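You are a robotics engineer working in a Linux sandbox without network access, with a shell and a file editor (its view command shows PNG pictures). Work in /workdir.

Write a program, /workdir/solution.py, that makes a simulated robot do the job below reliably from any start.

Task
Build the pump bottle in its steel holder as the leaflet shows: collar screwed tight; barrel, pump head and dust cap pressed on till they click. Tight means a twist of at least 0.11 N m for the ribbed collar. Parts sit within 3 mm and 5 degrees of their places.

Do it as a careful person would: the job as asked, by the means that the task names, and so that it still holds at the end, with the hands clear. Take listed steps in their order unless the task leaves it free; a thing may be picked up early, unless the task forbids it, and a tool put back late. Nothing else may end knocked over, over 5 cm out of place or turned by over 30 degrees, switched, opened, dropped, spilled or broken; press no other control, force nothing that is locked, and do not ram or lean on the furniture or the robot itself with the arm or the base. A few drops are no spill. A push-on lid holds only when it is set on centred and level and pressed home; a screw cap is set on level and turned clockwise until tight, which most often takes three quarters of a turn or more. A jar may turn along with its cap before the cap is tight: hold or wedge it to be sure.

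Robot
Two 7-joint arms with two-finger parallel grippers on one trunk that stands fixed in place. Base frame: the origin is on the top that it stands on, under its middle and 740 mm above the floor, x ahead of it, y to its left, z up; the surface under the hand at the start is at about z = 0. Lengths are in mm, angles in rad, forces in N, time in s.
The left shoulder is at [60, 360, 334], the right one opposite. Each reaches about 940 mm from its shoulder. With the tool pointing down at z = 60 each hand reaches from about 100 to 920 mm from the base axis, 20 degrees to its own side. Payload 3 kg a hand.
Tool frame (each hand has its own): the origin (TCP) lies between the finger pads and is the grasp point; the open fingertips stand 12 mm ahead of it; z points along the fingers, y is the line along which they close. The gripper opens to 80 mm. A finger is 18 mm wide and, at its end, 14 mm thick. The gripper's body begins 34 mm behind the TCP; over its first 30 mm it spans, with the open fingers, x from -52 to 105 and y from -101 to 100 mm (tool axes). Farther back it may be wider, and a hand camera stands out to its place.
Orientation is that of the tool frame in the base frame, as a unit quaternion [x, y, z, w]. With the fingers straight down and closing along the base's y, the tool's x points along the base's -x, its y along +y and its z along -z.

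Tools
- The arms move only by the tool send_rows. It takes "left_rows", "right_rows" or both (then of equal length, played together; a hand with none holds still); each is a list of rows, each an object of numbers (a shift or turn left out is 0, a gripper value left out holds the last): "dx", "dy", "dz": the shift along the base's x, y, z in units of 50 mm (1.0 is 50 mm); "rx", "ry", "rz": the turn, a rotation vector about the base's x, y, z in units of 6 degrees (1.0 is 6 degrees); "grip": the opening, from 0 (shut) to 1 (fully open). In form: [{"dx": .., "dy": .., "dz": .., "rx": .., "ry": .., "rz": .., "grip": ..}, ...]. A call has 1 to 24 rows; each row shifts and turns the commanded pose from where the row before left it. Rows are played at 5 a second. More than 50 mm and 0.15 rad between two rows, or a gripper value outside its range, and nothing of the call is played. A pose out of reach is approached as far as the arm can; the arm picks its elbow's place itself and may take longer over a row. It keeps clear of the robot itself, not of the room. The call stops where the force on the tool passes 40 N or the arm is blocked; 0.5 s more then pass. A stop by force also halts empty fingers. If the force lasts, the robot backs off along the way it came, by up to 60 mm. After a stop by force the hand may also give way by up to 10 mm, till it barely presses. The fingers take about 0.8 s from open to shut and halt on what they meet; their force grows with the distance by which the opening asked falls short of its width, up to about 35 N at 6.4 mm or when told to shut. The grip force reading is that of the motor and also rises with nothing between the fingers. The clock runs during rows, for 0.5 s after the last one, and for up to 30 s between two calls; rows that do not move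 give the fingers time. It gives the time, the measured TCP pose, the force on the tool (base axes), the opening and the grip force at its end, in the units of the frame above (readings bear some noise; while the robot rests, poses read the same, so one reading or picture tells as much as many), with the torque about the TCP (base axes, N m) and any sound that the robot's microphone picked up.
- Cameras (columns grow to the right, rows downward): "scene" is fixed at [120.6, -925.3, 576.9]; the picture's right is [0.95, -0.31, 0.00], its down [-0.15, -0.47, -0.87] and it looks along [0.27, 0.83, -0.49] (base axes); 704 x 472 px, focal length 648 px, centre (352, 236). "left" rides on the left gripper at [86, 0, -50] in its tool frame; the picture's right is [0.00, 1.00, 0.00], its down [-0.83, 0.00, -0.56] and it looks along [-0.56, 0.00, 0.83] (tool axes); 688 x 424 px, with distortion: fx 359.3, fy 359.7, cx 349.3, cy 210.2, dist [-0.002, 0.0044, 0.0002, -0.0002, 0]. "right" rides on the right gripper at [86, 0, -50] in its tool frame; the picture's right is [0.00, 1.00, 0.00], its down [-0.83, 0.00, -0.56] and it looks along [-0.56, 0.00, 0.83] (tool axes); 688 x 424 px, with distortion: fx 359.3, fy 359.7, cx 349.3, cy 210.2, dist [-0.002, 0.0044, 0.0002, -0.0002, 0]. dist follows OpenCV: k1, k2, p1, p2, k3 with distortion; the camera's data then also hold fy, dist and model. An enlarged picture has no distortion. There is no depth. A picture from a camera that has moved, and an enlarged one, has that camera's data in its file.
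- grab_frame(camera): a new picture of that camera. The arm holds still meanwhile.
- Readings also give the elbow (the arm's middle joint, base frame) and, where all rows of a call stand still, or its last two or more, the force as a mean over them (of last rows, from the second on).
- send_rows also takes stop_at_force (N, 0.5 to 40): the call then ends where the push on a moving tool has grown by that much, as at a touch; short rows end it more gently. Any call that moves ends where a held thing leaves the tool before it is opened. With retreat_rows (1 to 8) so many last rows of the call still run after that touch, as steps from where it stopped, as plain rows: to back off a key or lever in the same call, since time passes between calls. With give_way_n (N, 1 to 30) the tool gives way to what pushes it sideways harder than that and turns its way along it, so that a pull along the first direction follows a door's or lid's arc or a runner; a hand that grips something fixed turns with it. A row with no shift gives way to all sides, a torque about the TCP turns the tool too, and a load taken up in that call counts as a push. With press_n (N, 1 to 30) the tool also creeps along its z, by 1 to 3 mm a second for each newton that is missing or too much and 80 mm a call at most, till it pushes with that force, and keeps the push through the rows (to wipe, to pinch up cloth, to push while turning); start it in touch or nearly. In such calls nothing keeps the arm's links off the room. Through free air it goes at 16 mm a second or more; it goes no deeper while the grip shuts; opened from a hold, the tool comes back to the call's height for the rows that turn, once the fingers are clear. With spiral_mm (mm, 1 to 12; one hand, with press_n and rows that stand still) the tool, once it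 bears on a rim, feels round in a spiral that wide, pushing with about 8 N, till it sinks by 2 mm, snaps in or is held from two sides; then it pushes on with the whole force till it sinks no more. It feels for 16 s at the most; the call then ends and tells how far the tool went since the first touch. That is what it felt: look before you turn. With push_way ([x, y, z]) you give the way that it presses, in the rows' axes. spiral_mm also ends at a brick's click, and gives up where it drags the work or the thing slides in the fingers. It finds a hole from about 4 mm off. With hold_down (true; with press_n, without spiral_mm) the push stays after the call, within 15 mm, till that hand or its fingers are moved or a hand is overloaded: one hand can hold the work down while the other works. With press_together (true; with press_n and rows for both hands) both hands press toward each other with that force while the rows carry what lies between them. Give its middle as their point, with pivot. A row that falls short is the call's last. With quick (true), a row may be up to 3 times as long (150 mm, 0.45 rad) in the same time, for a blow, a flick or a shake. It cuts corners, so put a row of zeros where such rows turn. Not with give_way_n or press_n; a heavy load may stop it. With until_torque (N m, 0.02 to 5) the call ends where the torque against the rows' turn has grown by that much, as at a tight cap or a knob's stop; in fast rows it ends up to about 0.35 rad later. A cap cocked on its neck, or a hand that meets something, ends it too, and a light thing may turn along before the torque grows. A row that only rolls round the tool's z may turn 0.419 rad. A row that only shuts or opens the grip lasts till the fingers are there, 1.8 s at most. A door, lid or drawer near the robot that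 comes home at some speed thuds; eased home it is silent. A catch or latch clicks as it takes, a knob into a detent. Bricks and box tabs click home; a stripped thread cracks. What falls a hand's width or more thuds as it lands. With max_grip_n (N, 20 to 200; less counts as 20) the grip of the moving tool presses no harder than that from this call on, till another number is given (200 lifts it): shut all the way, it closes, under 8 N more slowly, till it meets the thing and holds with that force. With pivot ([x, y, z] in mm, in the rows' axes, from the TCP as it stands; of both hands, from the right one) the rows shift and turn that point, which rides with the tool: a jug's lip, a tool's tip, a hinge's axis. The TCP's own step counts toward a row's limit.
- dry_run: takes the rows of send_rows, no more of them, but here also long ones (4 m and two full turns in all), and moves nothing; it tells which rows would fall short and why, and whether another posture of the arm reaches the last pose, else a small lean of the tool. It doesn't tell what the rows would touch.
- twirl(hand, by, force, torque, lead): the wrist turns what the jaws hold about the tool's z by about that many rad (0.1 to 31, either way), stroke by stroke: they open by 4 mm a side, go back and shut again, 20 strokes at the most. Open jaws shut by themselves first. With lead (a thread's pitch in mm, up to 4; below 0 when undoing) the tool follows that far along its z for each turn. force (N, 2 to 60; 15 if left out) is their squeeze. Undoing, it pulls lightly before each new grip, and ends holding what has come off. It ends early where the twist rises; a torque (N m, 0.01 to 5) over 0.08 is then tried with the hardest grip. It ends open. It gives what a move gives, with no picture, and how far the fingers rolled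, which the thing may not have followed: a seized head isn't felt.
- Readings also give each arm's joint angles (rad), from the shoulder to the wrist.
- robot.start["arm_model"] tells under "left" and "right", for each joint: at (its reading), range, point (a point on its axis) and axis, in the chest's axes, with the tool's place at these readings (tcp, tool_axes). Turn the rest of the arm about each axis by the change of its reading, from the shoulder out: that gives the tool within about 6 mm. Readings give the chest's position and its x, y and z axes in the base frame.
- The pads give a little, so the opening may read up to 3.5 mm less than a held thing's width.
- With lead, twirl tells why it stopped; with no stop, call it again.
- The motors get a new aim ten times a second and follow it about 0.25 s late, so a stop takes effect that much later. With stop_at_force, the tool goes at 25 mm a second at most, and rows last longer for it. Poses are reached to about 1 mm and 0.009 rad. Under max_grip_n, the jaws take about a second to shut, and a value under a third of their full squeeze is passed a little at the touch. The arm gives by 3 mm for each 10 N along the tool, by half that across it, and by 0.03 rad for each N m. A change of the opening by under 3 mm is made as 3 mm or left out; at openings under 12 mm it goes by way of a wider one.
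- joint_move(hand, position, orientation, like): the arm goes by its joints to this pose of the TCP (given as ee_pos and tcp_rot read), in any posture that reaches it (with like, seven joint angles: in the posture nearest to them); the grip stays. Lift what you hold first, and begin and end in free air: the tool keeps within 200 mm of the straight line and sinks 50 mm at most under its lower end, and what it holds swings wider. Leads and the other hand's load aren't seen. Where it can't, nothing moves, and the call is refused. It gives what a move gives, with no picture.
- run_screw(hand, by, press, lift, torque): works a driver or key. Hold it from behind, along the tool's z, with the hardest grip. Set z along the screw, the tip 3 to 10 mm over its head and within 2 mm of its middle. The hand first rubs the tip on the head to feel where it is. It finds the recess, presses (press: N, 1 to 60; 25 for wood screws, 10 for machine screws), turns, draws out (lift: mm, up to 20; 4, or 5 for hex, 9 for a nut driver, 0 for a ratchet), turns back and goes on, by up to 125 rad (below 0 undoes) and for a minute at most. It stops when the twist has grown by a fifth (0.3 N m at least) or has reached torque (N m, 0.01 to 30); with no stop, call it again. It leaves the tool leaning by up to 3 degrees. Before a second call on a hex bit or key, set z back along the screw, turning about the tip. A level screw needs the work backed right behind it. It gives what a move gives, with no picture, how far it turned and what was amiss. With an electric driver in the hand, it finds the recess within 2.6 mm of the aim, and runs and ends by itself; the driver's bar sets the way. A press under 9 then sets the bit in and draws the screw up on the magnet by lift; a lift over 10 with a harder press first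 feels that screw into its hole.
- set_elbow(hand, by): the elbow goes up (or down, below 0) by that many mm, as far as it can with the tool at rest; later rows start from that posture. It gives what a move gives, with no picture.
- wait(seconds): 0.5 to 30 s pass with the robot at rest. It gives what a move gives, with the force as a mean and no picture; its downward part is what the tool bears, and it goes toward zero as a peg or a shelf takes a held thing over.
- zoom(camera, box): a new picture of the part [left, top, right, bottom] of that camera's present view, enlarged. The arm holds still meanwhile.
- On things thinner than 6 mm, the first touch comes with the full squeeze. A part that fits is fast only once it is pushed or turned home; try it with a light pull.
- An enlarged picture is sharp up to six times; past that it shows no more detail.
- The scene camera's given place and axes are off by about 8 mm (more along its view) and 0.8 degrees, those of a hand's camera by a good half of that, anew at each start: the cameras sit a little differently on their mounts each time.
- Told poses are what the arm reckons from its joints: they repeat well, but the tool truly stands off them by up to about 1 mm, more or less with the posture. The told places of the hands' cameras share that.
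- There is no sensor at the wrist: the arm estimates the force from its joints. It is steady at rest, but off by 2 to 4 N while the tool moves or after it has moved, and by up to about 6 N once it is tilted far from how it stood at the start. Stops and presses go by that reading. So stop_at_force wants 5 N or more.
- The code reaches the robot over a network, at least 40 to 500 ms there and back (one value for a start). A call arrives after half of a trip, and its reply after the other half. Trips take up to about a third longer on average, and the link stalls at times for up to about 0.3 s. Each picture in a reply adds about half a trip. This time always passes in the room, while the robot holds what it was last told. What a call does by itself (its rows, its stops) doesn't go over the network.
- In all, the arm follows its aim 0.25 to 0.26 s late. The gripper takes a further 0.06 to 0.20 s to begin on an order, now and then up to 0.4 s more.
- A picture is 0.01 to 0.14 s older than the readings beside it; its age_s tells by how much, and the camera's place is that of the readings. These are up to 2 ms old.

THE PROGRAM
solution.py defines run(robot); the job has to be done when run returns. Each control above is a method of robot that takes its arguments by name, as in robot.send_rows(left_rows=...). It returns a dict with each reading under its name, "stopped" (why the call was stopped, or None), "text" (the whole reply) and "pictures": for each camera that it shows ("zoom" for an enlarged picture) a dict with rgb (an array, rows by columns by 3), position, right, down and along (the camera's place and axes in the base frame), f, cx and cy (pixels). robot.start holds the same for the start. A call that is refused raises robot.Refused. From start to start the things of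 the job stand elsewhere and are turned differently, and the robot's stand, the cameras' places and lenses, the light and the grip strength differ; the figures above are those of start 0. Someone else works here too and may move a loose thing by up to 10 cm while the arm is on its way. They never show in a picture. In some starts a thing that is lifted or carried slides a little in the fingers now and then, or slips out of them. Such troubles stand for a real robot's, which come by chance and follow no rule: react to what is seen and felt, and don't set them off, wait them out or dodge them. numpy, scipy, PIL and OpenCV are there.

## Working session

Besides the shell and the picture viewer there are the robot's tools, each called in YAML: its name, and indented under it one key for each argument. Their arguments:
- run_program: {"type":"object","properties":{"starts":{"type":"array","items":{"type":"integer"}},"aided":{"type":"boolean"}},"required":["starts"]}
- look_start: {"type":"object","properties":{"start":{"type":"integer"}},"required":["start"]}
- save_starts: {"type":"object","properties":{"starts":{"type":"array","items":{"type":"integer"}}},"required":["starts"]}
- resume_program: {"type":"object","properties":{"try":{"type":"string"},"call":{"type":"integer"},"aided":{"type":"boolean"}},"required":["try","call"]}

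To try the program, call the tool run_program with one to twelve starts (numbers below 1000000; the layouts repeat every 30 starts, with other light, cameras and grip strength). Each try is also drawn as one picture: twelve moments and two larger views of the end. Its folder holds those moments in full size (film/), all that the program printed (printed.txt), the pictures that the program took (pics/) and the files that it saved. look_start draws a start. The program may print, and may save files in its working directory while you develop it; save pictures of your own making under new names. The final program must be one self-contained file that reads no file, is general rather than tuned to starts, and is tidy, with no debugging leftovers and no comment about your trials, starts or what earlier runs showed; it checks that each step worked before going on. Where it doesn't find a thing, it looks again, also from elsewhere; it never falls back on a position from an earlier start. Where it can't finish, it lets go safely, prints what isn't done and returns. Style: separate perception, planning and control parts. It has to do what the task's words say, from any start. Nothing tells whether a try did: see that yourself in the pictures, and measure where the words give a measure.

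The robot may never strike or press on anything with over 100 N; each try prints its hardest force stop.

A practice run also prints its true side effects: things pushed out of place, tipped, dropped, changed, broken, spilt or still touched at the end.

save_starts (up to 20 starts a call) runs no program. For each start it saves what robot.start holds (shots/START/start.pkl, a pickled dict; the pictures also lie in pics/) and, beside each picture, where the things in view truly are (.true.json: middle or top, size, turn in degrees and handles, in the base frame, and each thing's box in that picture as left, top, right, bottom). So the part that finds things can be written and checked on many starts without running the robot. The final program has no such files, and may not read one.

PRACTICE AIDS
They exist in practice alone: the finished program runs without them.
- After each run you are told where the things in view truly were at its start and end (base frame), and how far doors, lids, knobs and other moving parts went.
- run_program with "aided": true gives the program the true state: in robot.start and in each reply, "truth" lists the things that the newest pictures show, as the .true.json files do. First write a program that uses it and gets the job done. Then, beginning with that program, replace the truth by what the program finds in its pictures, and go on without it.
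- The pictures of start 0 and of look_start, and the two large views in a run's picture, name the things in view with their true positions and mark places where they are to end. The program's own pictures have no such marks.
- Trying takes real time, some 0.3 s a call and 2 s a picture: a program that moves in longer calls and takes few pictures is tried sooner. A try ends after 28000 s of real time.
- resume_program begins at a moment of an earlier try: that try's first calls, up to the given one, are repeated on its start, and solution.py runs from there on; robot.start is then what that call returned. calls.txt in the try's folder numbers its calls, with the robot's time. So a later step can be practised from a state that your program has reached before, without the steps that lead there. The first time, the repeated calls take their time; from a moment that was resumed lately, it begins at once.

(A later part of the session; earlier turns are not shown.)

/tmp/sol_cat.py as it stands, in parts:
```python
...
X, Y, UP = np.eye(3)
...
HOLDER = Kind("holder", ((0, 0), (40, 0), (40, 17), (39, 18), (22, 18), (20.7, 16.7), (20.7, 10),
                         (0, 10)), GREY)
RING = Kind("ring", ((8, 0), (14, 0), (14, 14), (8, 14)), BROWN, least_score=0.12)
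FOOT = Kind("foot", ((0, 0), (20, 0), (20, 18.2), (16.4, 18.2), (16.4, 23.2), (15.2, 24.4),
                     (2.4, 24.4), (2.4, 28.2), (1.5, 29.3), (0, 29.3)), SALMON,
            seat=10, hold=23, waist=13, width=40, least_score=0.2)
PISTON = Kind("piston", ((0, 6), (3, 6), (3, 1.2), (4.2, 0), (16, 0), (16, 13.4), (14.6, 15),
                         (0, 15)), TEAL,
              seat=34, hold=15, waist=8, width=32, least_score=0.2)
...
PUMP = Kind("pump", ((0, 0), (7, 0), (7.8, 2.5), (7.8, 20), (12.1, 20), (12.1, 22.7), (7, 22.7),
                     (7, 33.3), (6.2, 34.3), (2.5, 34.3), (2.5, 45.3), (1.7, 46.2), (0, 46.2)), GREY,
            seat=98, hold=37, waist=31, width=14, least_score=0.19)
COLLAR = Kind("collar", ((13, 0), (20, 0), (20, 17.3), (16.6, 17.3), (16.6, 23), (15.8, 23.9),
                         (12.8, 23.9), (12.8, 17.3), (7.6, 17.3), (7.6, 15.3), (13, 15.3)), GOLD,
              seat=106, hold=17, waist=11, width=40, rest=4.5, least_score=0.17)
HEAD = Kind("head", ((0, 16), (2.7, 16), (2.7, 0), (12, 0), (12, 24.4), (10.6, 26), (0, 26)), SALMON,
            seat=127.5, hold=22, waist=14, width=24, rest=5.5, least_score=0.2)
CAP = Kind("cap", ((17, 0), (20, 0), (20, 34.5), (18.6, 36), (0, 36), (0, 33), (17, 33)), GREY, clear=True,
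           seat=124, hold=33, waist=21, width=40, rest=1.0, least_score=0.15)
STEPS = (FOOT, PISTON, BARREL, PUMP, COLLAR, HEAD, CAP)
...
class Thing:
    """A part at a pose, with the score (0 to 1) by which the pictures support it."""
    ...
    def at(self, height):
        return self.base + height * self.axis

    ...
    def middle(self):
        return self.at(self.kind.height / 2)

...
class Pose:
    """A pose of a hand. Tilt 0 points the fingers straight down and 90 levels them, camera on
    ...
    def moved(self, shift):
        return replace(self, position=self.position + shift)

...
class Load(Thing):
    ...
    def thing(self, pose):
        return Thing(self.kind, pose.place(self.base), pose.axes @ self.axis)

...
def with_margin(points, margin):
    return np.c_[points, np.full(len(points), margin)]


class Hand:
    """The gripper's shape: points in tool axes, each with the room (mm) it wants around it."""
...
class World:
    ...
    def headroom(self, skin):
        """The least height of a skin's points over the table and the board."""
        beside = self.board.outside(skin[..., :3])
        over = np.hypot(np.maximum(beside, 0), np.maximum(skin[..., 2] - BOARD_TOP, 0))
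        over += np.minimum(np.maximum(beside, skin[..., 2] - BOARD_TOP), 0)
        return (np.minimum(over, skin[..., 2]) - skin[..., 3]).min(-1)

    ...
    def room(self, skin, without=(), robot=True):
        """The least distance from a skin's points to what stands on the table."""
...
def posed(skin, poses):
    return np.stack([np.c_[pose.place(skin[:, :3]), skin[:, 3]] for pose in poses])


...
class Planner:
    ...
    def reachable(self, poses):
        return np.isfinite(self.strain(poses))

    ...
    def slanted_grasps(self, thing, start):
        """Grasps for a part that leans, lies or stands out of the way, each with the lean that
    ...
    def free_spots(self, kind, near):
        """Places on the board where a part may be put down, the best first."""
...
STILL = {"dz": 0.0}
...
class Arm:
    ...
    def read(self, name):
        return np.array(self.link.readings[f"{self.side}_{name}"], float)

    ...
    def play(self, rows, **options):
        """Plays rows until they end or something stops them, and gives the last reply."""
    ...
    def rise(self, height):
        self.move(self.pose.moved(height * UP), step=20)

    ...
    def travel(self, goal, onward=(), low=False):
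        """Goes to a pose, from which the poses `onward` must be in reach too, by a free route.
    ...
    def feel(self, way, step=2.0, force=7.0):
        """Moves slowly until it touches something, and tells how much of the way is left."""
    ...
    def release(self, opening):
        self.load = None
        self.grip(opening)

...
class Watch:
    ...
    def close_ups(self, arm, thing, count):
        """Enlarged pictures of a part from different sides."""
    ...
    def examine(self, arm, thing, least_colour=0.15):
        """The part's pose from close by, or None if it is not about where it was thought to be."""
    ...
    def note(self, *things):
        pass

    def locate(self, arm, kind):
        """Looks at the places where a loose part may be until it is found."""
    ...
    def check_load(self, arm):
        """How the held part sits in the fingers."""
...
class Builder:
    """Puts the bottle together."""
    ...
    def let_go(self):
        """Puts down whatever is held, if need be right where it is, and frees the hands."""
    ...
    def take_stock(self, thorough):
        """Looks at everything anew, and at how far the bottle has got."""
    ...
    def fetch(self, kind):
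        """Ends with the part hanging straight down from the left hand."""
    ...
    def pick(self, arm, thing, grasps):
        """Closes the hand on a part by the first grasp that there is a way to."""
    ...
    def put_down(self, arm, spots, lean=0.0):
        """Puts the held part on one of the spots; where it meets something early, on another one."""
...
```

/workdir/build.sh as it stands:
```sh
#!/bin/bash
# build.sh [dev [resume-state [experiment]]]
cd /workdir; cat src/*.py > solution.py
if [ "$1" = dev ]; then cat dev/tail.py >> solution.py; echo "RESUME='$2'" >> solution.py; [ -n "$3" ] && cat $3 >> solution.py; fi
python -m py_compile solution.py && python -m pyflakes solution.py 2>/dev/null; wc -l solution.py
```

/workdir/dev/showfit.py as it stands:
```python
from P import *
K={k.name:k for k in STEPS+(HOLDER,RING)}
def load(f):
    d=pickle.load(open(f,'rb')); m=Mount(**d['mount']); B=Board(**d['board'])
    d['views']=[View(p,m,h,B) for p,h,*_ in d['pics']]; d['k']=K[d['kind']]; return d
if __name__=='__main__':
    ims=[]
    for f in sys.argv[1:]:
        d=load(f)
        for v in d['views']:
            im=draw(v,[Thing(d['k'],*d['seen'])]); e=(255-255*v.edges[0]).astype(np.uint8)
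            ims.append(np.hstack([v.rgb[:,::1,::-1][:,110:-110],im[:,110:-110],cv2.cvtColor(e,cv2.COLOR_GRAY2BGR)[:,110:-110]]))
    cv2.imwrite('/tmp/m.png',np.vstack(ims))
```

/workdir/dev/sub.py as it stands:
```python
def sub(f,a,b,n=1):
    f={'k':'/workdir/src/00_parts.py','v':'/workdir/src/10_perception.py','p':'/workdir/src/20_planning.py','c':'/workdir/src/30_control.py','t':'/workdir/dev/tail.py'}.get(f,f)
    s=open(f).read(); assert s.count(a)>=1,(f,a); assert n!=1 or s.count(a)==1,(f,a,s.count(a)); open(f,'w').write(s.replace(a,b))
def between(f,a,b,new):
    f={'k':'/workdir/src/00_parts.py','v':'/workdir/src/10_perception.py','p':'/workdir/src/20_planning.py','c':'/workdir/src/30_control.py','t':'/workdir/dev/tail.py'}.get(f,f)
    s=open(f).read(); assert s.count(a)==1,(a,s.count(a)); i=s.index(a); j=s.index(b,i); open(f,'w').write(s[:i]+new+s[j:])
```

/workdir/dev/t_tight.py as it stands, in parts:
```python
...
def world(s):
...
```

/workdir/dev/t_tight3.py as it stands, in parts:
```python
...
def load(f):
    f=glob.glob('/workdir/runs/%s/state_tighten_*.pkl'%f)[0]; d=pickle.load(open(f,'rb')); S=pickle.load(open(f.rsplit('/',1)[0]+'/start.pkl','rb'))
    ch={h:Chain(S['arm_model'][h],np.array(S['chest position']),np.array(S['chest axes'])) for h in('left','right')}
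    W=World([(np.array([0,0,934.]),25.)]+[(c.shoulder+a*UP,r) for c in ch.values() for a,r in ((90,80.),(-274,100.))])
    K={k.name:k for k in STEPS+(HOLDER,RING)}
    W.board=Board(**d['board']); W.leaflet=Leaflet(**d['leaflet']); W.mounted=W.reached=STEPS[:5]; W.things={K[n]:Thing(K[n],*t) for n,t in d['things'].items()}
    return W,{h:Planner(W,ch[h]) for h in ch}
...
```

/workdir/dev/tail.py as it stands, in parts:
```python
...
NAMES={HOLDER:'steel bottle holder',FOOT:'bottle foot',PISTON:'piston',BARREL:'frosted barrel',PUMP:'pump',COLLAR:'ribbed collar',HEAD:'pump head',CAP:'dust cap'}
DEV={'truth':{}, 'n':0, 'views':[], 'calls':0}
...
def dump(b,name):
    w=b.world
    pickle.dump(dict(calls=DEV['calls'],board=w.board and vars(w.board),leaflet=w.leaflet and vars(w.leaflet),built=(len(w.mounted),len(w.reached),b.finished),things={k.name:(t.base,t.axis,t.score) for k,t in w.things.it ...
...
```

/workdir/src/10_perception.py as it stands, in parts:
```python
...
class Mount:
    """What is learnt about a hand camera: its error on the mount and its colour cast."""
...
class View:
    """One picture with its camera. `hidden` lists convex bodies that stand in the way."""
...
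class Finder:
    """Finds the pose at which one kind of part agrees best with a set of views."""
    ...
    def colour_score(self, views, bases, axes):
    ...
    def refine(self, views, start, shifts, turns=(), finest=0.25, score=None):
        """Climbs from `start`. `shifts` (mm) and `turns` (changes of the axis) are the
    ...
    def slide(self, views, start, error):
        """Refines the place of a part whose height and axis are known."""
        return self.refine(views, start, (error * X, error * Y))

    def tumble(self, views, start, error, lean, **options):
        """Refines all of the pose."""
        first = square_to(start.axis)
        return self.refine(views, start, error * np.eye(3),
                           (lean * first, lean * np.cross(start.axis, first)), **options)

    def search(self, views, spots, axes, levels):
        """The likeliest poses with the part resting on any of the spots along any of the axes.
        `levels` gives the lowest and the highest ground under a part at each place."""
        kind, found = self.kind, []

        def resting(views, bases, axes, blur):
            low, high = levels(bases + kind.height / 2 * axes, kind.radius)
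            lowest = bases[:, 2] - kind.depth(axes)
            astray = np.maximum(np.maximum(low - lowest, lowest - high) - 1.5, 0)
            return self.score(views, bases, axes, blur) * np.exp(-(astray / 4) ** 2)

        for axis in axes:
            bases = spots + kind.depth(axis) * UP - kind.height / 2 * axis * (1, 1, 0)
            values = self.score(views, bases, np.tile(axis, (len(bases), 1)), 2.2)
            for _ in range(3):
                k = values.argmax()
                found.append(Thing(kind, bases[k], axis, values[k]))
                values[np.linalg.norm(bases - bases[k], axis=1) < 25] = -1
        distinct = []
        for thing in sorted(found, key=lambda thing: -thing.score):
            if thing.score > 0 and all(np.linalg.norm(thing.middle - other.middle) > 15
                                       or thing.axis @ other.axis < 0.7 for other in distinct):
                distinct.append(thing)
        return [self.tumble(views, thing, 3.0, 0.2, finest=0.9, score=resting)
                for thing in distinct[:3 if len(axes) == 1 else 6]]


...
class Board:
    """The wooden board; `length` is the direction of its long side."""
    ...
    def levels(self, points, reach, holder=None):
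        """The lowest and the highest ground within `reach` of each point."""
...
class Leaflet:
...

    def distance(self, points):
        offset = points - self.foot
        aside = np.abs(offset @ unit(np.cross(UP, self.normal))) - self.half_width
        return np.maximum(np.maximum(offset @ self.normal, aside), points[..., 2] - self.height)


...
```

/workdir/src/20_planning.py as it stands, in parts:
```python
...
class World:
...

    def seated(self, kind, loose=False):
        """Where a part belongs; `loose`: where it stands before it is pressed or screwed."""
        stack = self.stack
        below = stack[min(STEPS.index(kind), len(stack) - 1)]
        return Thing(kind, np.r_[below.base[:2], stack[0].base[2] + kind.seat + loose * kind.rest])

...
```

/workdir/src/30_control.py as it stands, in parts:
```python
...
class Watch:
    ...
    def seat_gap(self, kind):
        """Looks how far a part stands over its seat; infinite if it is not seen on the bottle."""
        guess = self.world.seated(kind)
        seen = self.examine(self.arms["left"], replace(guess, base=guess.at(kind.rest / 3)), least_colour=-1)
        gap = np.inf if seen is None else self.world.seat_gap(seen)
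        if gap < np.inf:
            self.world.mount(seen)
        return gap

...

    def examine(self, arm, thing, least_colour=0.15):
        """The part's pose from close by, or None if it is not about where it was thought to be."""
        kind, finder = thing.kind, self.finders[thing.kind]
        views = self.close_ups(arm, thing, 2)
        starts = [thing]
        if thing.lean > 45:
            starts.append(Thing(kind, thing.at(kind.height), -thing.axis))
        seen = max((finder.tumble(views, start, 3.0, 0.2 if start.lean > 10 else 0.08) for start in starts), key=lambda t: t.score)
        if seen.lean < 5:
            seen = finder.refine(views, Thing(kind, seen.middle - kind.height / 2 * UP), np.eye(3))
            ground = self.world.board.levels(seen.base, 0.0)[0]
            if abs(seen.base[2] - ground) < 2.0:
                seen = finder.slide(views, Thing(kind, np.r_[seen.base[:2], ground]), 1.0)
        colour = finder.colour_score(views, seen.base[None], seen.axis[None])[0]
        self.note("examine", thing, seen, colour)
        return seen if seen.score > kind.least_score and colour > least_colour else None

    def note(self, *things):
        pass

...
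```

```bash
cd /workdir; for s in 60 62 63 67 73 89; do echo "== $s"; grep 'Setback\|^-- l\|^-- no\|!!' runs/044_start$s/out.txt | head -12 | cut -c1-150; done; grep -n -A60 '^-- head' runs/044_start60/out.txt | cut -c1-170 | head -90
```

```text
== 60
-- lay piston 0 0 44
-- no grasp
-- lay failed the pump is not where it was looked for
-- lay cap 0 3 75
-- lay cap 1 7 105
-- laid ['piston', 'pump', 'cap'] cap 126
   !! 571 ['heard:thud']
Setback: the head has left the fingers.
Setback: the cap does not go on.
Setback: the cap does not go on.
Setback: the cap does not go on.
Setback: the cap does not go on.
== 62
-- lay foot 0 0 41
-- no grasp
-- lay pump 0 0 47
-- no grasp
-- lay cap 0 5 53
-- laid ['foot', 'pump', 'cap'] foot 73
== 63
-- lay collar 0 0 44
-- no grasp
-- lay pump 0 0 50
-- no grasp
-- lay head 0 0 56
-- no grasp
-- laid ['collar', 'pump', 'head'] head 56
== 67
-- lay foot 0 0 46
-- no grasp
-- lay pump 0 0 52
-- no grasp
-- lay cap 0 0 58
-- no grasp
-- laid ['foot', 'pump', 'cap'] foot 58
Setback: the head has moved.
== 73
-- lay piston 0 0 43
-- no grasp
-- lay pump 0 0 51
-- no grasp
-- lay head 0 0 57
-- no grasp
-- laid ['piston', 'pump', 'head'] head 57
== 89
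-- lay foot 0 0 45
-- no grasp
-- lay pump 0 0 51
-- no grasp
-- lay head 0 0 57
-- no grasp
-- laid ['foot', 'pump', 'head'] foot 57
Setback: the foot has moved.
101:-- head call 523 clock 794.1 real 1548
102-   #40 531 examine head [ 493.41 -339.77    9.  ] d [-0.37  0.3  -1.15] l0.0 s0.46 x0.86 err [-0.59  1.23  0.  ]
103-   #41 558 examine head [ 491.78 -340.71    9.  ] d [-1.63 -0.94  0.  ] l0.0 s0.45 x0.99 err [-2.22  0.29  0.  ]
104-   #42 563 still head [ 491.46 -340.42    9.  ] d [-0.32  0.29  0.  ] l0.0 s0.50 x0.00 err [-2.54  0.58  0.  ]
105-   !! 571 ['heard:thud']
106-Setback: the head has left the fingers.
107-   survey [-0.35 -0.83 -8.37] [ 0.5   0.1  -0.23] [ 0.02 -0.02] hol [ 384 -190   18] l0 s0.42 foo [ 384 -190   33] l0 s0.40 pis [ 384 -190   51] l0 s0.43 bar [ 384 -1
108-   #43 605 examine collar [ 383.73 -190.18  114.46] d [-0.2  -0.01 -2.04] l0.0 s0.34 x0.62 err [ 0.73 -0.18 -0.59]
109:-- head call 605 clock 921.8 real 1717
110-   #44 612 examine head [ 493.   -339.95    9.  ] d [-0.46 -0.   -1.01] l0.0 s0.44 x0.89 err [1.   1.05 0.  ]
111-   #45 622 examine head [ 490.88 -340.57    9.  ] d [-2.11 -0.63  0.  ] l0.0 s0.29 x1.00 err [-1.12  0.43  0.  ]
112-   #46 627 still head [ 491.26 -340.4     9.  ] d [0.38 0.17 0.  ] l0.0 s0.48 x0.00 err [-0.74  0.6   0.  ]
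113-   #47 654 examine head [334.94 -61.45   9.  ] d [ 4.94 -1.45  0.  ] l0.0 s0.56 x1.00 err [-0.06  1.55  0.  ]
114-   #48 659 still head [334.88 -61.47   9.  ] d [-0.06 -0.02  0.  ] l0.0 s0.55 x0.00 err [-0.12  1.53  0.  ]
115-   #49 669 still collar [ 383.86 -190.46  114.46] d [ 0.13 -0.28  0.  ] l0.0 s0.42 x0.00 err [ 0.86 -0.46 -0.59]
116-   #50 670 load head [ 383.88 -190.32  205.88] d [ 0.38 -0.33 -0.02] l0.2 s0.57 x0.57 err [-0.12  0.72 -0.12]
117-    676 gap -0.400003981644943 [ 0.37 -1.46 -0.4 ]
118-    685 press gap 4.900000000000006
119-    686 press 14 [ 1.3  -1.55 -2.  ] [-0.6  1.2 15. ] None
120-    687 press 20 [ 1.2  -2.45 -5.7 ] [-0.1  1.  20.8] snap
121-   #51 696 examine head [ 383.92 -191.76  136.25] d [-0.18 -0.11 -2.08] l0.0 s0.49 x1.00 err [-0.08  1.24  0.25]
122-The head is in place.
123--- cap call 696 clock 1055.2 real 1942
124-   #52 702 examine cap [430.71  -1.17   9.  ] d [-1.59 -2.78 -1.86] l0.0 s0.19 x0.72 err [ 0.71 -1.17  0.  ]
125-   #53 706 still cap [430.39  -1.41   9.  ] d [-0.31 -0.23  0.  ] l0.0 s0.25 x0.00 err [ 0.39 -1.41  0.  ]
126-   #54 716 still head [ 384.07 -191.51  136.25] d [0.15 0.24 0.  ] l0.0 s0.57 x0.00 err [0.07 1.49 0.25]
127-   #55 717 load cap [ 383.75 -191.61  215.84] d [0.26 0.92 0.24] l1.4 s0.22 x0.20 err [ 0.65 -0.03  0.83]
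128-    723 gap 28.500054060245816 [ 1.08 -0.75 28.5 ]
129-    725 gap after {} 28.8000540602458 [ 0.78  0.15 28.8 ]
130-   yaws 726 [132.0, -27.0, 127.0, 383.0, -191.0]
131-   yaws 727 [132.0, -28.0, 127.0, 383.0, -191.0]
132-    727 gap after {'spiral_mm': 3} 29.10126706665136 [ 3.63  0.51 29.1 ]
133-   #56 729 still head [ 383.78 -191.31  136.25] d [-0.14  0.45  0.  ] l0.0 s0.52 x0.00 err [-0.22  1.69  0.25]
134-   #57 730 load cap [ 387.63 -189.33  215.84] d [-0.03  1.12  0.24] l0.7 s0.23 x0.22 err [ 0.65 -0.55  0.84]
135-    736 gap 28.699441529702085 [ 1.08 -0.88 28.7 ]
136-    738 gap after {} 28.79944152970208 [ 0.58 -0.38 28.8 ]
137-   yaws 739 [132.0, -28.0, 126.0, 383.0, -191.0]
138-   yaws 740 [132.0, -28.0, 127.0, 383.0, -191.0]
139-    740 gap after {'spiral_mm': 3} 29.69948898917488 [ 3.52  0.28 29.7 ]
140-   #58 742 still head [ 384.07 -191.61  136.25] d [0.14 0.14 0.  ] l0.0 s0.51 x0.00 err [0.07 1.39 0.25]
141-   #59 743 load cap [ 387.3  -190.55  215.68] d [-0.05  0.72  0.08] l1.2 s0.23 x0.20 err [ 0.27 -0.93  0.67]
142-    749 gap 28.69938643609771 [ 0.68 -0.47 28.7 ]
143-    751 gap after {} 29.499386436097723 [ 0.48  0.13 29.5 ]
144-   yaws 753 [132.0, -27.0, 128.0, 383.0, -191.0]
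145-    753 gap after {'spiral_mm': 3} 29.29941492648726 [ 2.92  0.78 29.3 ]
146-Setback: the cap does not go on.
147-   survey [-0.35 -0.83 -8.37] [ 0.5   0.1  -0.23] [ 0.02 -0.02] hol [ 384 -192   18] l0 s0.42 foo [ 384 -192   33] l0 s0.40 pis [ 384 -192   51] l0 s0.43 bar [ 384 -1
148-   #60 792 examine head [ 383.89 -191.87  136.9 ] d [-0.03 -0.11 -1.44] l0.0 s0.48 x1.00 err [-0.11  1.13  0.9 ]
149--- cap call 792 clock 1227.8 real 2424
150-   #61 798 examine cap [329.22 -55.61   9.  ] d [-2.6  -2.96 -2.85] l0.0 s0.19 x0.56 err [-0.78 -0.61  0.  ]
151-   #62 802 still cap [329.28 -55.01   9.  ] d [0.07 0.6  0.  ] l0.0 s0.29 x0.00 err [-0.72 -0.01  0.  ]
152-   #63 812 still head [ 384.09 -191.65  136.9 ] d [0.2  0.22 0.  ] l0.0 s0.50 x0.00 err [0.09 1.35 0.9 ]
153-   #64 813 load cap [ 386.22 -190.84  217.05] d [1.73 0.71 1.16] l0.8 s0.20 x0.19 err [0.02 0.   1.05]
154-    819 gap 28.29777148810041 [ 0.62 -0.86 28.3 ]
155-    821 gap after {} 28.997771488100398 [ 0.42  0.04 29.  ]
156-    823 gap after {'spiral_mm': 3} 28.499252142143916 [ 2.93  0.09 28.5 ]
157-   #65 825 still head [ 384.56 -191.24  136.9 ] d [0.67 0.63 0.  ] l0.0 s0.47 x0.00 err [0.56 1.76 0.9 ]
158-   #66 826 load cap [ 388.39 -191.56  216.98] d [1.88 0.21 1.38] l0.2 s0.21 x0.21 err [0.41 0.5  1.98]
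159-    832 gap 28.299252142143928 [ 0.03 -0.51 28.3 ]
160-    834 gap after {} 28.899252114568128 [-0.27  0.39 28.9 ]
161-   yaws 836 [132.0, -26.0, 129.0, 383.0, -191.0]
162-    836 gap after {'spiral_mm': 3} 28.59815411778962 [-1.08 -2.04 28.6 ]
163-   #67 838 still head [ 384.03 -191.88  136.9 ] d [ 0.14 -0.01  0.  ] l0.0 s0.48 x0.00 err [0.03 1.12 0.9 ]
164-   #68 839 load cap [ 384.44 -193.75  217.21] d [1.33 0.46 1.21] l0.3 s0.22 x0.22 err [0.42 0.15 1.21]
165-    845 gap 28.200458162936513 [ 0.18 -1.09 28.2 ]
166-    847 gap after {} 28.199699952527794 [-0.35 -0.07 28.2 ]
167-   yaws 849 [132.0, -25.0, 130.0, 383.0, -191.0]
168-    849 gap after {'spiral_mm': 3} 28.40045799393937 [ 1.48 -0.49 28.4 ]
169-Setback: the cap does not go on.
```

View /workdir/runs/044_start60/film.png

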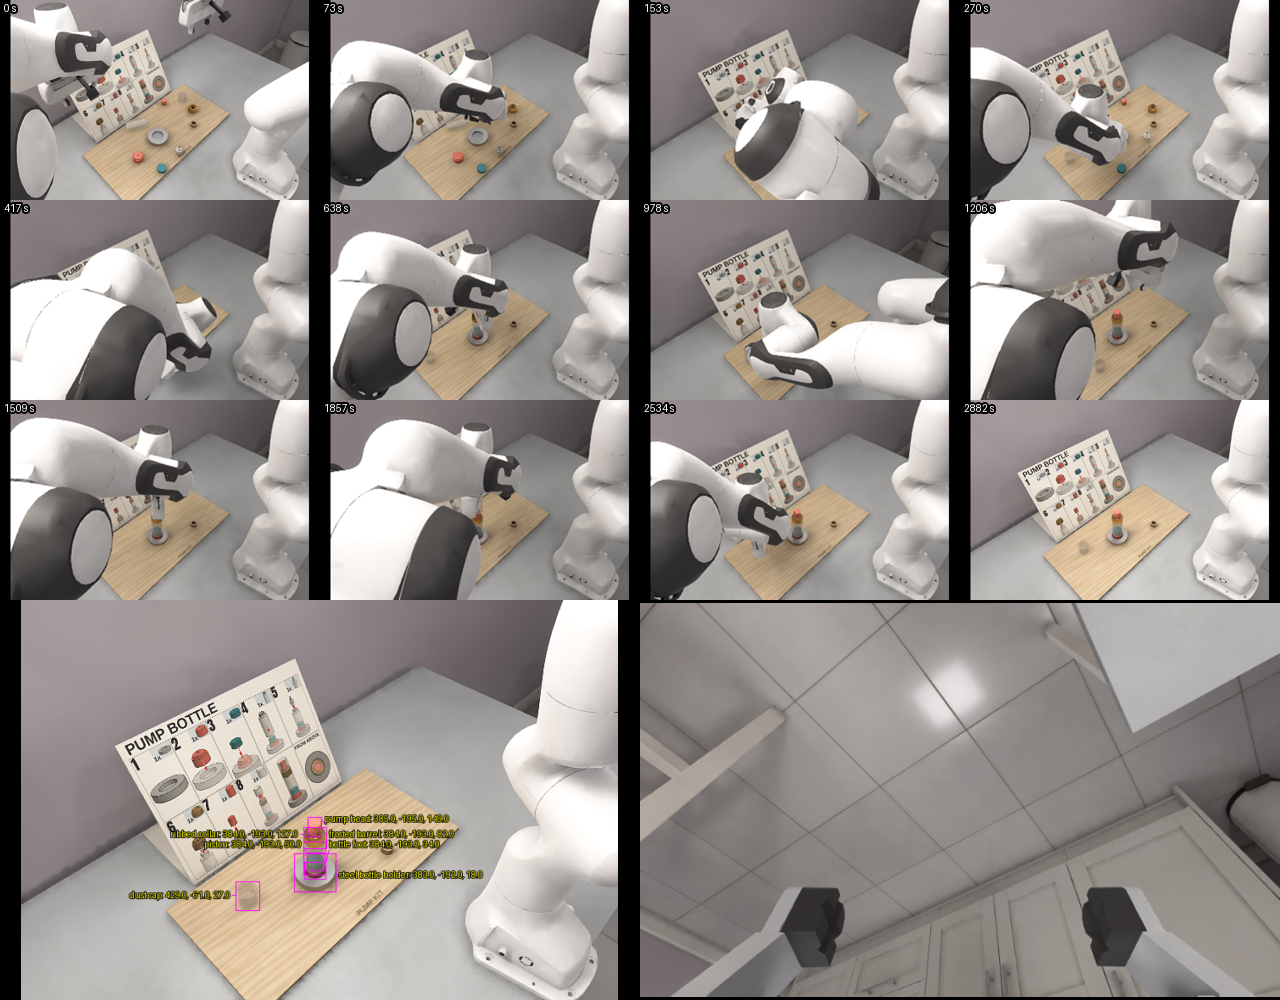

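```bash
cd /workdir/dev && cat refit.py | head -30; cat > t_flip.py <<'E'
from P import *
import os
from multiprocessing import Pool
K={k.name:k for k in STEPS+(HOLDER,RING)}
FD={}
def one(f):
    d=pickle.load(open(f,'rb'))
    if d['tag']!='examine' or d['seen'][0][2]>60 or d['seen'][1][2]<0.9: return None
    kind=K[d['kind']]; F=FD.get(kind) or FD.setdefault(kind,Finder(kind))
    m=Mount(**d['mount']); b=Board(**d['board'])
    views=[View(p,m,h,b) for p,h,*_ in d['pics']]
    t=Thing(kind,d['old'][0],d['old'][1])
    if t.lean>45: return None
    a=F.tumble(views,t,3.0,0.08); c=F.tumble(views,Thing(kind,t.at(kind.height),-t.axis),3.0,0.08)
    return f,kind.name,a.score,c.score
if __name__=='__main__':
    fs=sorted(glob.glob('../runs/04[34]_*/fit*.pkl')+glob.glob('../runs/03[78]_*/fit*.pkl'))
    with Pool(4) as p: R=[r for r in p.map(one,fs,8) if r]
    for k in K:
        r=[x for x in R if x[1]==k and not (k=='cap' and 'start60' in x[0] and int(x[0][-7:-4])>20)]
        if r:
            q=np.array([x[3]/x[2] for x in r]); print(k,len(r),'up %.2f..%.2f'%(min(x[2] for x in r),max(x[2] for x in r)),'ratio',np.percentile(q,[0,50,90,100]).round(2),[ (x[0][8:],round(x[2],2),round(x[3],2)) for x in r if x[3]/x[2]>0.9][:5])
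    print([(round(x[2],2),round(x[3],2)) for x in R if x[1]=='cap' and 'start60' in x[0]])
E
nproc; time python t_flip.py
```

```text
from showfit import *
FD={k:Finder(k) for k in STEPS}
for f in sorted(sum((glob.glob(f'/workdir/runs/{r}*/fit*.pkl') for r in sys.argv[1:]),[])):
    d=pickle.load(open(f,'rb'))
    if d['tag']=='still': continue
    d=load(f); k=d['k']; F=FD[k]; old=Thing(k,*d['old'])
    if d['tag']=='examine':
        t=F.tumble(d['views'],old,3,.08); l=t.lean; t=F.refine(d['views'],Thing(k,t.middle-k.height/2*UP),np.eye(3)); print(f[-10:-4],k.name,'z %.2f l%.1f s%.2f'%(t.base[2],l,t.score))
    else:
        x,y,z=d['pics'][0][3].T
        t=F.refine(d['views'],old,(2*x,.6*y,3*z),(0.08*np.cross(y,old.axis),)); t2=F.refine(d['views'],old,(2*x,.6*y,3*z))
        print(f[-10:-4],'   load',k.name,(t.base-old.base)@d['pics'][0][3],'l%.1f s%.2f'%(angle_between(t.axis,old.axis),t.score),(t2.base-old.base)@d['pics'][0][3],'s%.2f'%t2.score)
2
foot 69 up 0.38..0.53 ratio [0.6  0.97 1.04 1.08] [('037_start1/fit000.pkl', 0.42, 0.43), ('037_start1/fit002.pkl', 0.52, 0.54), ('037_start14/fit000.pkl', 0.5, 0.5), ('037_start16/fit000.pkl', 0.45, 0.46), ('037_start17/fit000.pkl', 0.49, 0.51)]
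piston 81 up 0.19..0.54 ratio [0.62 0.79 0.83 1.08] [('044_start62/fit009.pkl', 0.19, 0.2)]
barrel 67 up 0.23..0.35 ratio [0.33 0.64 0.69 0.75] []
pump 42 up 0.04..0.48 ratio [0.4  0.52 0.76 1.46] [('043_start46/fit017.pkl', 0.04, 0.06), ('044_start60/fit001.pkl', 0.05, 0.07)]
collar 44 up 0.32..0.50 ratio [0.38 0.58 0.67 0.69] []
head 57 up 0.37..0.58 ratio [0.88 0.93 0.96 1.  ] [('037_start1/fit046.pkl', 0.49, 0.47), ('037_start1/fit048.pkl', 0.55, 0.51), ('037_start14/fit031.pkl', 0.56, 0.51), ('037_start16/fit029.pkl', 0.43, 0.4), ('037_start17/fit028.pkl', 0.5, 0.49)]
cap 55 up 0.22..0.45 ratio [0.65 0.75 0.87 0.92] [('037_start20/fit042.pkl', 0.27, 0.24), ('038_start11/fit040.pkl', 0.22, 0.2), ('043_start29/fit040.pkl', 0.35, 0.32), ('044_start89/fit041.pkl', 0.33, 0.3)]
[(0.3, 0.24), (0.28, 0.27), (0.4, 0.38), (0.36, 0.36), (0.37, 0.37), (0.38, 0.36), (0.38, 0.37), (0.37, 0.36), (0.36, 0.34), (0.38, 0.36), (0.37, 0.36)]
real	5m48.335s
user	11m25.231s
sys	0m4.179s
```

```bash
cd /workdir/dev && cat > t_flip.py <<'E'
from P import *
import os
from multiprocessing import Pool
K={k.name:k for k in STEPS+(HOLDER,RING)}
FD={}
cv2.setNumThreads(1)
def one(f):
    d=pickle.load(open(f,'rb'))
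    kind=K[d['kind']]; F=FD.get(kind) or FD.setdefault(kind,Finder(kind))
    m=Mount(**d['mount']); b=Board(**d['board'])
    views=[View(p,m,h,b) for p,h,*_ in d['pics']]
    t=Thing(kind,d['seen'][0])
    a=F.slide(views,t,1.5); c=F.slide(views,Thing(kind,t.at(kind.height),-t.axis),1.5)
    free=F.tumble(views,t,3.0,0.08)
    return f[8:],kind.name,round(a.score,2),round(c.score,2),'free z%.1f l%.1f s%.2f'%(free.base[2],free.lean,free.score)
import re
fs=[]; n={}
for o in sorted(glob.glob('../runs/04[34]_*/out.txt'))[::-1]:
    for l in open(o):
        m=re.match(r'\s+#(\d+) \d+ examine (\w+) \[.* 9\.  \] d',l)
        if m:
            k=m[2]; n[k]=n.get(k,0)+1
            if k=='cap' or n[k]<=5: fs.append(o[:-7]+'fit%03d.pkl'%int(m[1]))
if __name__=='__main__':
    with Pool(2) as p: R=p.map(one,fs,2)
    for r in sorted(R,key=lambda r:(r[1],r[0])): print(*r)
E
OMP_NUM_THREADS=1 OPENBLAS_NUM_THREADS=1 timeout 500 python t_flip.py
```

```text
044_start62/fit019.pkl barrel 0.31 0.08 free z9.0 l0.1 s0.31
044_start63/fit017.pkl barrel 0.26 0.06 free z8.9 l0.1 s0.26
044_start67/fit013.pkl barrel 0.29 0.08 free z8.6 l0.2 s0.32
044_start73/fit015.pkl barrel 0.25 0.06 free z8.9 l0.2 s0.25
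044_start89/fit020.pkl barrel 0.3 0.07 free z9.1 l0.1 s0.31
043_start10/fit039.pkl cap 0.39 0.19 free z9.4 l0.5 s0.44
043_start11/fit035.pkl cap 0.34 0.21 free z8.6 l0.4 s0.37
043_start11/fit036.pkl cap 0.21 0.15 free z7.9 l3.9 s0.22
043_start11/fit038.pkl cap 0.39 0.16 free z8.9 l0.2 s0.39
043_start23/fit039.pkl cap 0.26 0.19 free z8.4 l0.3 s0.34
043_start23/fit040.pkl cap 0.35 0.2 free z9.5 l0.2 s0.39
043_start23/fit042.pkl cap 0.4 0.15 free z9.1 l0.3 s0.41
043_start24/fit040.pkl cap 0.4 0.22 free z9.2 l0.1 s0.41
043_start26/fit033.pkl cap 0.35 0.19 free z9.0 l0.2 s0.35
043_start26/fit035.pkl cap 0.41 0.15 free z8.8 l0.2 s0.41
043_start28/fit033.pkl cap 0.43 0.15 free z8.9 l0.2 s0.44
043_start29/fit040.pkl cap 0.33 0.2 free z9.2 l0.3 s0.35
043_start29/fit041.pkl cap 0.34 0.13 free z8.7 l0.2 s0.35
043_start29/fit043.pkl cap 0.38 0.14 free z9.0 l0.1 s0.38
043_start46/fit037.pkl cap 0.36 0.16 free z9.4 l0.2 s0.39
044_start60/fit004.pkl cap 0.28 0.22 free z8.7 l0.5 s0.30
044_start60/fit052.pkl cap 0.19 0.26 free z10.7 l0.8 s0.28
044_start60/fit061.pkl cap 0.19 0.38 free z11.0 l0.2 s0.40
044_start60/fit070.pkl cap 0.19 0.33 free z10.5 l0.3 s0.36
044_start60/fit079.pkl cap 0.18 0.36 free z10.8 l0.5 s0.37
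044_start60/fit088.pkl cap 0.19 0.35 free z10.9 l0.4 s0.38
044_start60/fit097.pkl cap 0.18 0.37 free z10.7 l0.3 s0.38
044_start60/fit106.pkl cap 0.18 0.36 free z10.9 l0.5 s0.37
044_start60/fit115.pkl cap 0.19 0.32 free z10.5 l0.2 s0.36
044_start60/fit124.pkl cap 0.19 0.35 free z10.9 l0.3 s0.38
044_start60/fit133.pkl cap 0.17 0.35 free z10.8 l0.4 s0.37
044_start62/fit002.pkl cap 0.34 0.18 free z9.5 l0.2 s0.38
044_start62/fit042.pkl cap 0.43 0.16 free z9.2 l0.1 s0.44
044_start63/fit041.pkl cap 0.36 0.2 free z8.8 l0.4 s0.36
044_start67/fit002.pkl cap 0.44 0.18 free z8.8 l0.3 s0.46
044_start67/fit039.pkl cap 0.4 0.22 free z8.9 l0.1 s0.40
044_start73/fit042.pkl cap 0.25 0.16 free z9.5 l0.1 s0.28
044_start73/fit044.pkl cap 0.23 0.11 free z8.2 l0.1 s0.32
044_start89/fit042.pkl cap 0.39 0.15 free z9.3 l0.2 s0.41
044_start89/fit044.pkl cap 0.4 0.15 free z9.3 l0.1 s0.42
044_start67/fit023.pkl collar 0.48 0.16 free z8.9 l0.2 s0.49
044_start73/fit028.pkl collar 0.41 0.18 free z8.9 l0.4 s0.42
044_start73/fit029.pkl collar 0.3 0.15 free z7.8 l0.4 s0.42
044_start73/fit031.pkl collar 0.35 0.17 free z9.5 l0.7 s0.43
044_start89/fit030.pkl collar 0.45 0.13 free z9.2 l0.6 s0.47
044_start67/fit000.pkl foot 0.52 0.12 free z9.0 l0.4 s0.52
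044_start67/fit003.pkl foot 0.51 0.12 free z8.8 l0.6 s0.53
044_start89/fit000.pkl foot 0.5 0.12 free z9.0 l0.5 s0.51
044_start89/fit003.pkl foot 0.49 0.11 free z9.1 l0.6 s0.51
044_start89/fit005.pkl foot 0.51 0.13 free z9.0 l0.6 s0.53
044_start67/fit031.pkl head 0.54 0.31 free z9.0 l0.2 s0.54
044_start73/fit002.pkl head 0.48 0.28 free z9.1 l0.2 s0.48
044_start73/fit037.pkl head 0.49 0.27 free z9.3 l0.3 s0.52
044_start89/fit002.pkl head 0.53 0.29 free z9.3 l0.4 s0.56
044_start89/fit036.pkl head 0.46 0.28 free z9.5 l0.4 s0.53
044_start62/fit012.pkl piston 0.5 0.23 free z9.2 l0.8 s0.53
044_start63/fit008.pkl piston 0.41 0.25 free z8.4 l1.4 s0.49
044_start73/fit000.pkl piston 0.42 0.21 free z8.8 l1.1 s0.44
044_start73/fit008.pkl piston 0.44 0.22 free z9.3 l1.0 s0.47
044_start89/fit010.pkl piston 0.39 0.21 free z8.6 l0.9 s0.43
044_start73/fit001.pkl pump 0.3 0.26 free z9.6 l0.2 s0.35
044_start73/fit020.pkl pump 0.4 0.24 free z8.8 l0.3 s0.41
044_start73/fit021.pkl pump 0.35 0.1 free z8.4 l0.5 s0.45
044_start89/fit001.pkl pump 0.46 0.14 free z8.9 l0.3 s0.46
044_start89/fit025.pkl pump 0.42 0.14 free z8.5 l0.1 s0.46
```

```bash
cd /workdir && python - <<'E'
exec(open('dev/sub.py').read())
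sub('k','''    def distance(self, points):
        """From the part's outside''','''    def reversed(self):
        """The part in the same room with its ends swapped."""
        return Thing(self.kind, self.at(self.kind.height), -self.axis)

    def distance(self, points):
        """From the part's outside''')
sub('v','''    def search(self, views, spots, axes, levels):''','''    def pinpoint(self, views, guess, ground=None):
        """The exact pose of a part near a guess. Given the `ground` that it may stand on, it is
        also told which of its ends is up."""
        kind, starts = self.kind, [guess, guess.reversed()] if 45 < guess.lean < 135 else [guess]
        lean = 0.2 if 10 < guess.lean < 170 else 0.08
        seen = max((self.tumble(views, start, 3.0, lean) for start in starts), key=lambda thing: thing.score)
        if 5 < seen.lean < 175:
            return seen
        axis = np.sign(seen.axis[2]) * UP
        seen = self.refine(views, Thing(kind, seen.middle - kind.height / 2 * axis, axis), np.eye(3))
        if ground is None:
            return seen
        standing = Thing(kind, np.r_[seen.base[:2], ground])
        upright, inverted = (self.slide(views, start, 1.0) for start in (standing, standing.reversed()))
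        standing = inverted if inverted.score > 1.15 * upright.score else upright
        grounded = abs(seen.middle[2] - standing.middle[2]) < 2 or standing.score > 0.8 * seen.score
        return standing if grounded else seen

    def search(self, views, spots, axes, levels):''')
between('c','    def examine(self, arm, thing','    def note(','''    def examine(self, arm, thing, loose=True):
        """The part's pose from close by, or None if it is not about where it was thought to be."""
        finder, views = self.finders[thing.kind], self.close_ups(arm, thing, 2)
        seen = finder.pinpoint(views, thing, self.world.board.levels(thing.middle, 0.0)[0] if loose else None)
        colour = finder.colour_score(views, seen.base[None], seen.axis[None])[0]
        self.note("examine", thing, seen, colour)
        return seen if seen.score > thing.kind.least_score and (colour > 0.15 or not loose) else None

''')
sub('c','least_colour=-1)','loose=False)')
E
for d in runs/03[1278]_* runs/04[34]_*; do grep -A2 'Setback: the [a-z]* has left\|held thing left' $d/out.txt | grep -o '[a-z][a-z][a-z] \[[^]]*\] l[1-9][0-9][0-9]* s[0-9.]*' | sed "s|^|$(basename $d) |"; done | sort | uniq | head -40; echo; cat runs/03[1278]_*/out.txt runs/04[34]_*/out.txt | grep -o 'Setback: the [a-z]* has left\|held thing left' | sort | uniq -c; ls runs/044_start60/state_* runs/044_start63/state_* | head -30
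```

```text
031_start18 pum [338 -26  22] l75 s0.26
031_start18 rin [ 320 -293   20] l23 s0.18
031_start5 rin [ 220 -193   20] l25 s0.21
031_start82 col [ 211 -208   22] l169 s0.20
032_start13 bar [ 441 -110   29] l90 s0.20
037_start1 bar [ 295 -134   30] l90 s0.19
037_start1 bar [ 332 -116   28] l89 s0.17
037_start1 rin [ 221 -342   20] l27 s0.19
037_start20 rin [ 329 -331   22] l26 s0.25
038_start15 bar [ 476 -292   29] l88 s0.20
038_start8 bar [423   4  29] l90 s0.18
038_start8 bar [426   4  29] l91 s0.16
038_start8 rin [ 321 -193   20] l25 s0.20

      4 Setback: the barrel has left
      7 Setback: the cap has left
      2 Setback: the collar has left
      1 Setback: the foot has left
      1 Setback: the head has left
      4 Setback: the piston has left
      1 Setback: the pump has left
      3 held thing left
runs/044_start60/state_barrel_238.pkl
runs/044_start60/state_cap_1011.pkl
runs/044_start60/state_cap_1123.pkl
runs/044_start60/state_cap_1232.pkl
runs/044_start60/state_cap_1341.pkl
runs/044_start60/state_cap_1455.pkl
runs/044_start60/state_cap_1566.pkl
runs/044_start60/state_cap_1676.pkl
runs/044_start60/state_cap_696.pkl
runs/044_start60/state_cap_792.pkl
runs/044_start60/state_cap_894.pkl
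runs/044_start60/state_collar_375.pkl
runs/044_start60/state_foot_152.pkl
runs/044_start60/state_head_523.pkl
runs/044_start60/state_head_605.pkl
runs/044_start60/state_piston_201.pkl
runs/044_start60/state_pump_340.pkl
runs/044_start60/state_tighten_482.pkl
runs/044_start63/state_barrel_152.pkl
runs/044_start63/state_cap_525.pkl
runs/044_start63/state_collar_290.pkl
runs/044_start63/state_foot_79.pkl
runs/044_start63/state_head_417.pkl
runs/044_start63/state_piston_116.pkl
runs/044_start63/state_pump_256.pkl
runs/044_start63/state_tighten_370.pkl
```

```bash
cd /workdir && cat > dev/x_drop.py <<'E'

class Enough(Exception): pass
def build(self):
    self.take_stock(False)
    n=int(abs(self.link.robot.start['left_ee_pos'][0])*10); rnd=np.random.default_rng(n)
    kinds=[((FOOT,PUMP,CAP),(PISTON,HEAD,COLLAR))[n%2][k] for k in rnd.permutation(3)]
    arm=self.left; w=self.world
    for kind in kinds:
        angle=(90,125)[rnd.integers(2)] if kind is not PUMP else 80
        try:
            self.fetch(kind); self.put_down(arm,arm.planner.free_spots(kind,np.array([380,-50,9.])))
            thing=self.watch.locate(arm,kind); spots=arm.planner.free_spots(kind,thing.middle)
            opts=sorted((g for g,lean in arm.planner.slanted_grasps(thing,arm.pose) if g.pose.tilt<=-30),key=lambda g:g.pose.tilt/3-g.merit+abs(arm.planner.turn(arm.pose,g.pose))/40)
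            g=self.pick(arm,thing,opts)
            if g is None: print('-- no grasp',kind.name); continue
            arm.rise(40); done=False
            for spot in spots:
                for turn in sorted(range(-180,180,30),key=abs):
                    pose=Pose(spot,arm.pose.yaw+turn,g.pose.tilt+angle)
                    skin=np.vstack([Hand.skin(kind.girth+12),with_margin(arm.load.skin(),0)])
                    pose=pose.moved((5-w.headroom(posed(skin,[pose]))[0])*UP)
                    s=posed(skin,[pose]); pose=pose.moved(max(0,13-(s[0,:,2]-s[0,:,3]).min())*UP)
                    if w.room(posed(skin,[pose,pose.moved(40*UP)])).min()>10 and arm.planner.reachable([pose])[0] and arm.travel(pose.moved(50*UP),[pose]):
                        arm.feel(-50*UP,4.0,9.0); arm.release(kind.girth+14); arm.play([STILL]*5); arm.rise(70); done=True; break
                if done: break
            print('-- dropped',kind.name,angle,done,DEV['calls'])
        except Setback as e:
            print('-- drop failed',e); self.let_go()
    dump(self,'state_dropped_%d.pkl'%DEV['calls'])
    recover(self,kinds)
def recover(self,kinds):
    arm=self.left; troubled=True
    for kind in kinds:
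        for n in range(3):
            try:
                if troubled: self.take_stock(n==2); print('-- truth',[(k.name,DEV['truth'][NAMES[k]]['centre']) for k in kinds])
                troubled=False; dump(self,'state_%s_%d.pkl'%(kind.name,DEV['calls']))
                self.fetch(kind); self.watch.check_load(arm); self.put_down(arm,arm.planner.free_spots(kind,arm.pose.position))
                print('-- fetched',kind.name,DEV['calls'],self.watch.locate(arm,kind).lean); break
            except Setback as e: print('Setback',kind.name,e); troubled=True
Builder.build=build
E
./build.sh dev "" dev/x_drop.py; python - <<'E'
import pickle,glob
for f in sorted(glob.glob('/workdir/runs/044_*/start.pkl')+glob.glob('/workdir/runs/043_*/start.pkl')):
    print(f.split('/')[-2],int(abs(pickle.load(open(f,'rb'))['left_ee_pos'][0])*10)%2,end='; ')
E
```

```text
2261 solution.py
043_start10 1; 043_start11 1; 043_start23 1; 043_start24 1; 043_start26 0; 043_start28 1; 043_start29 1; 043_start46 0; 044_start60 0; 044_start62 0; 044_start63 0; 044_start67 1; 044_start73 1; 044_start89 0; 
```

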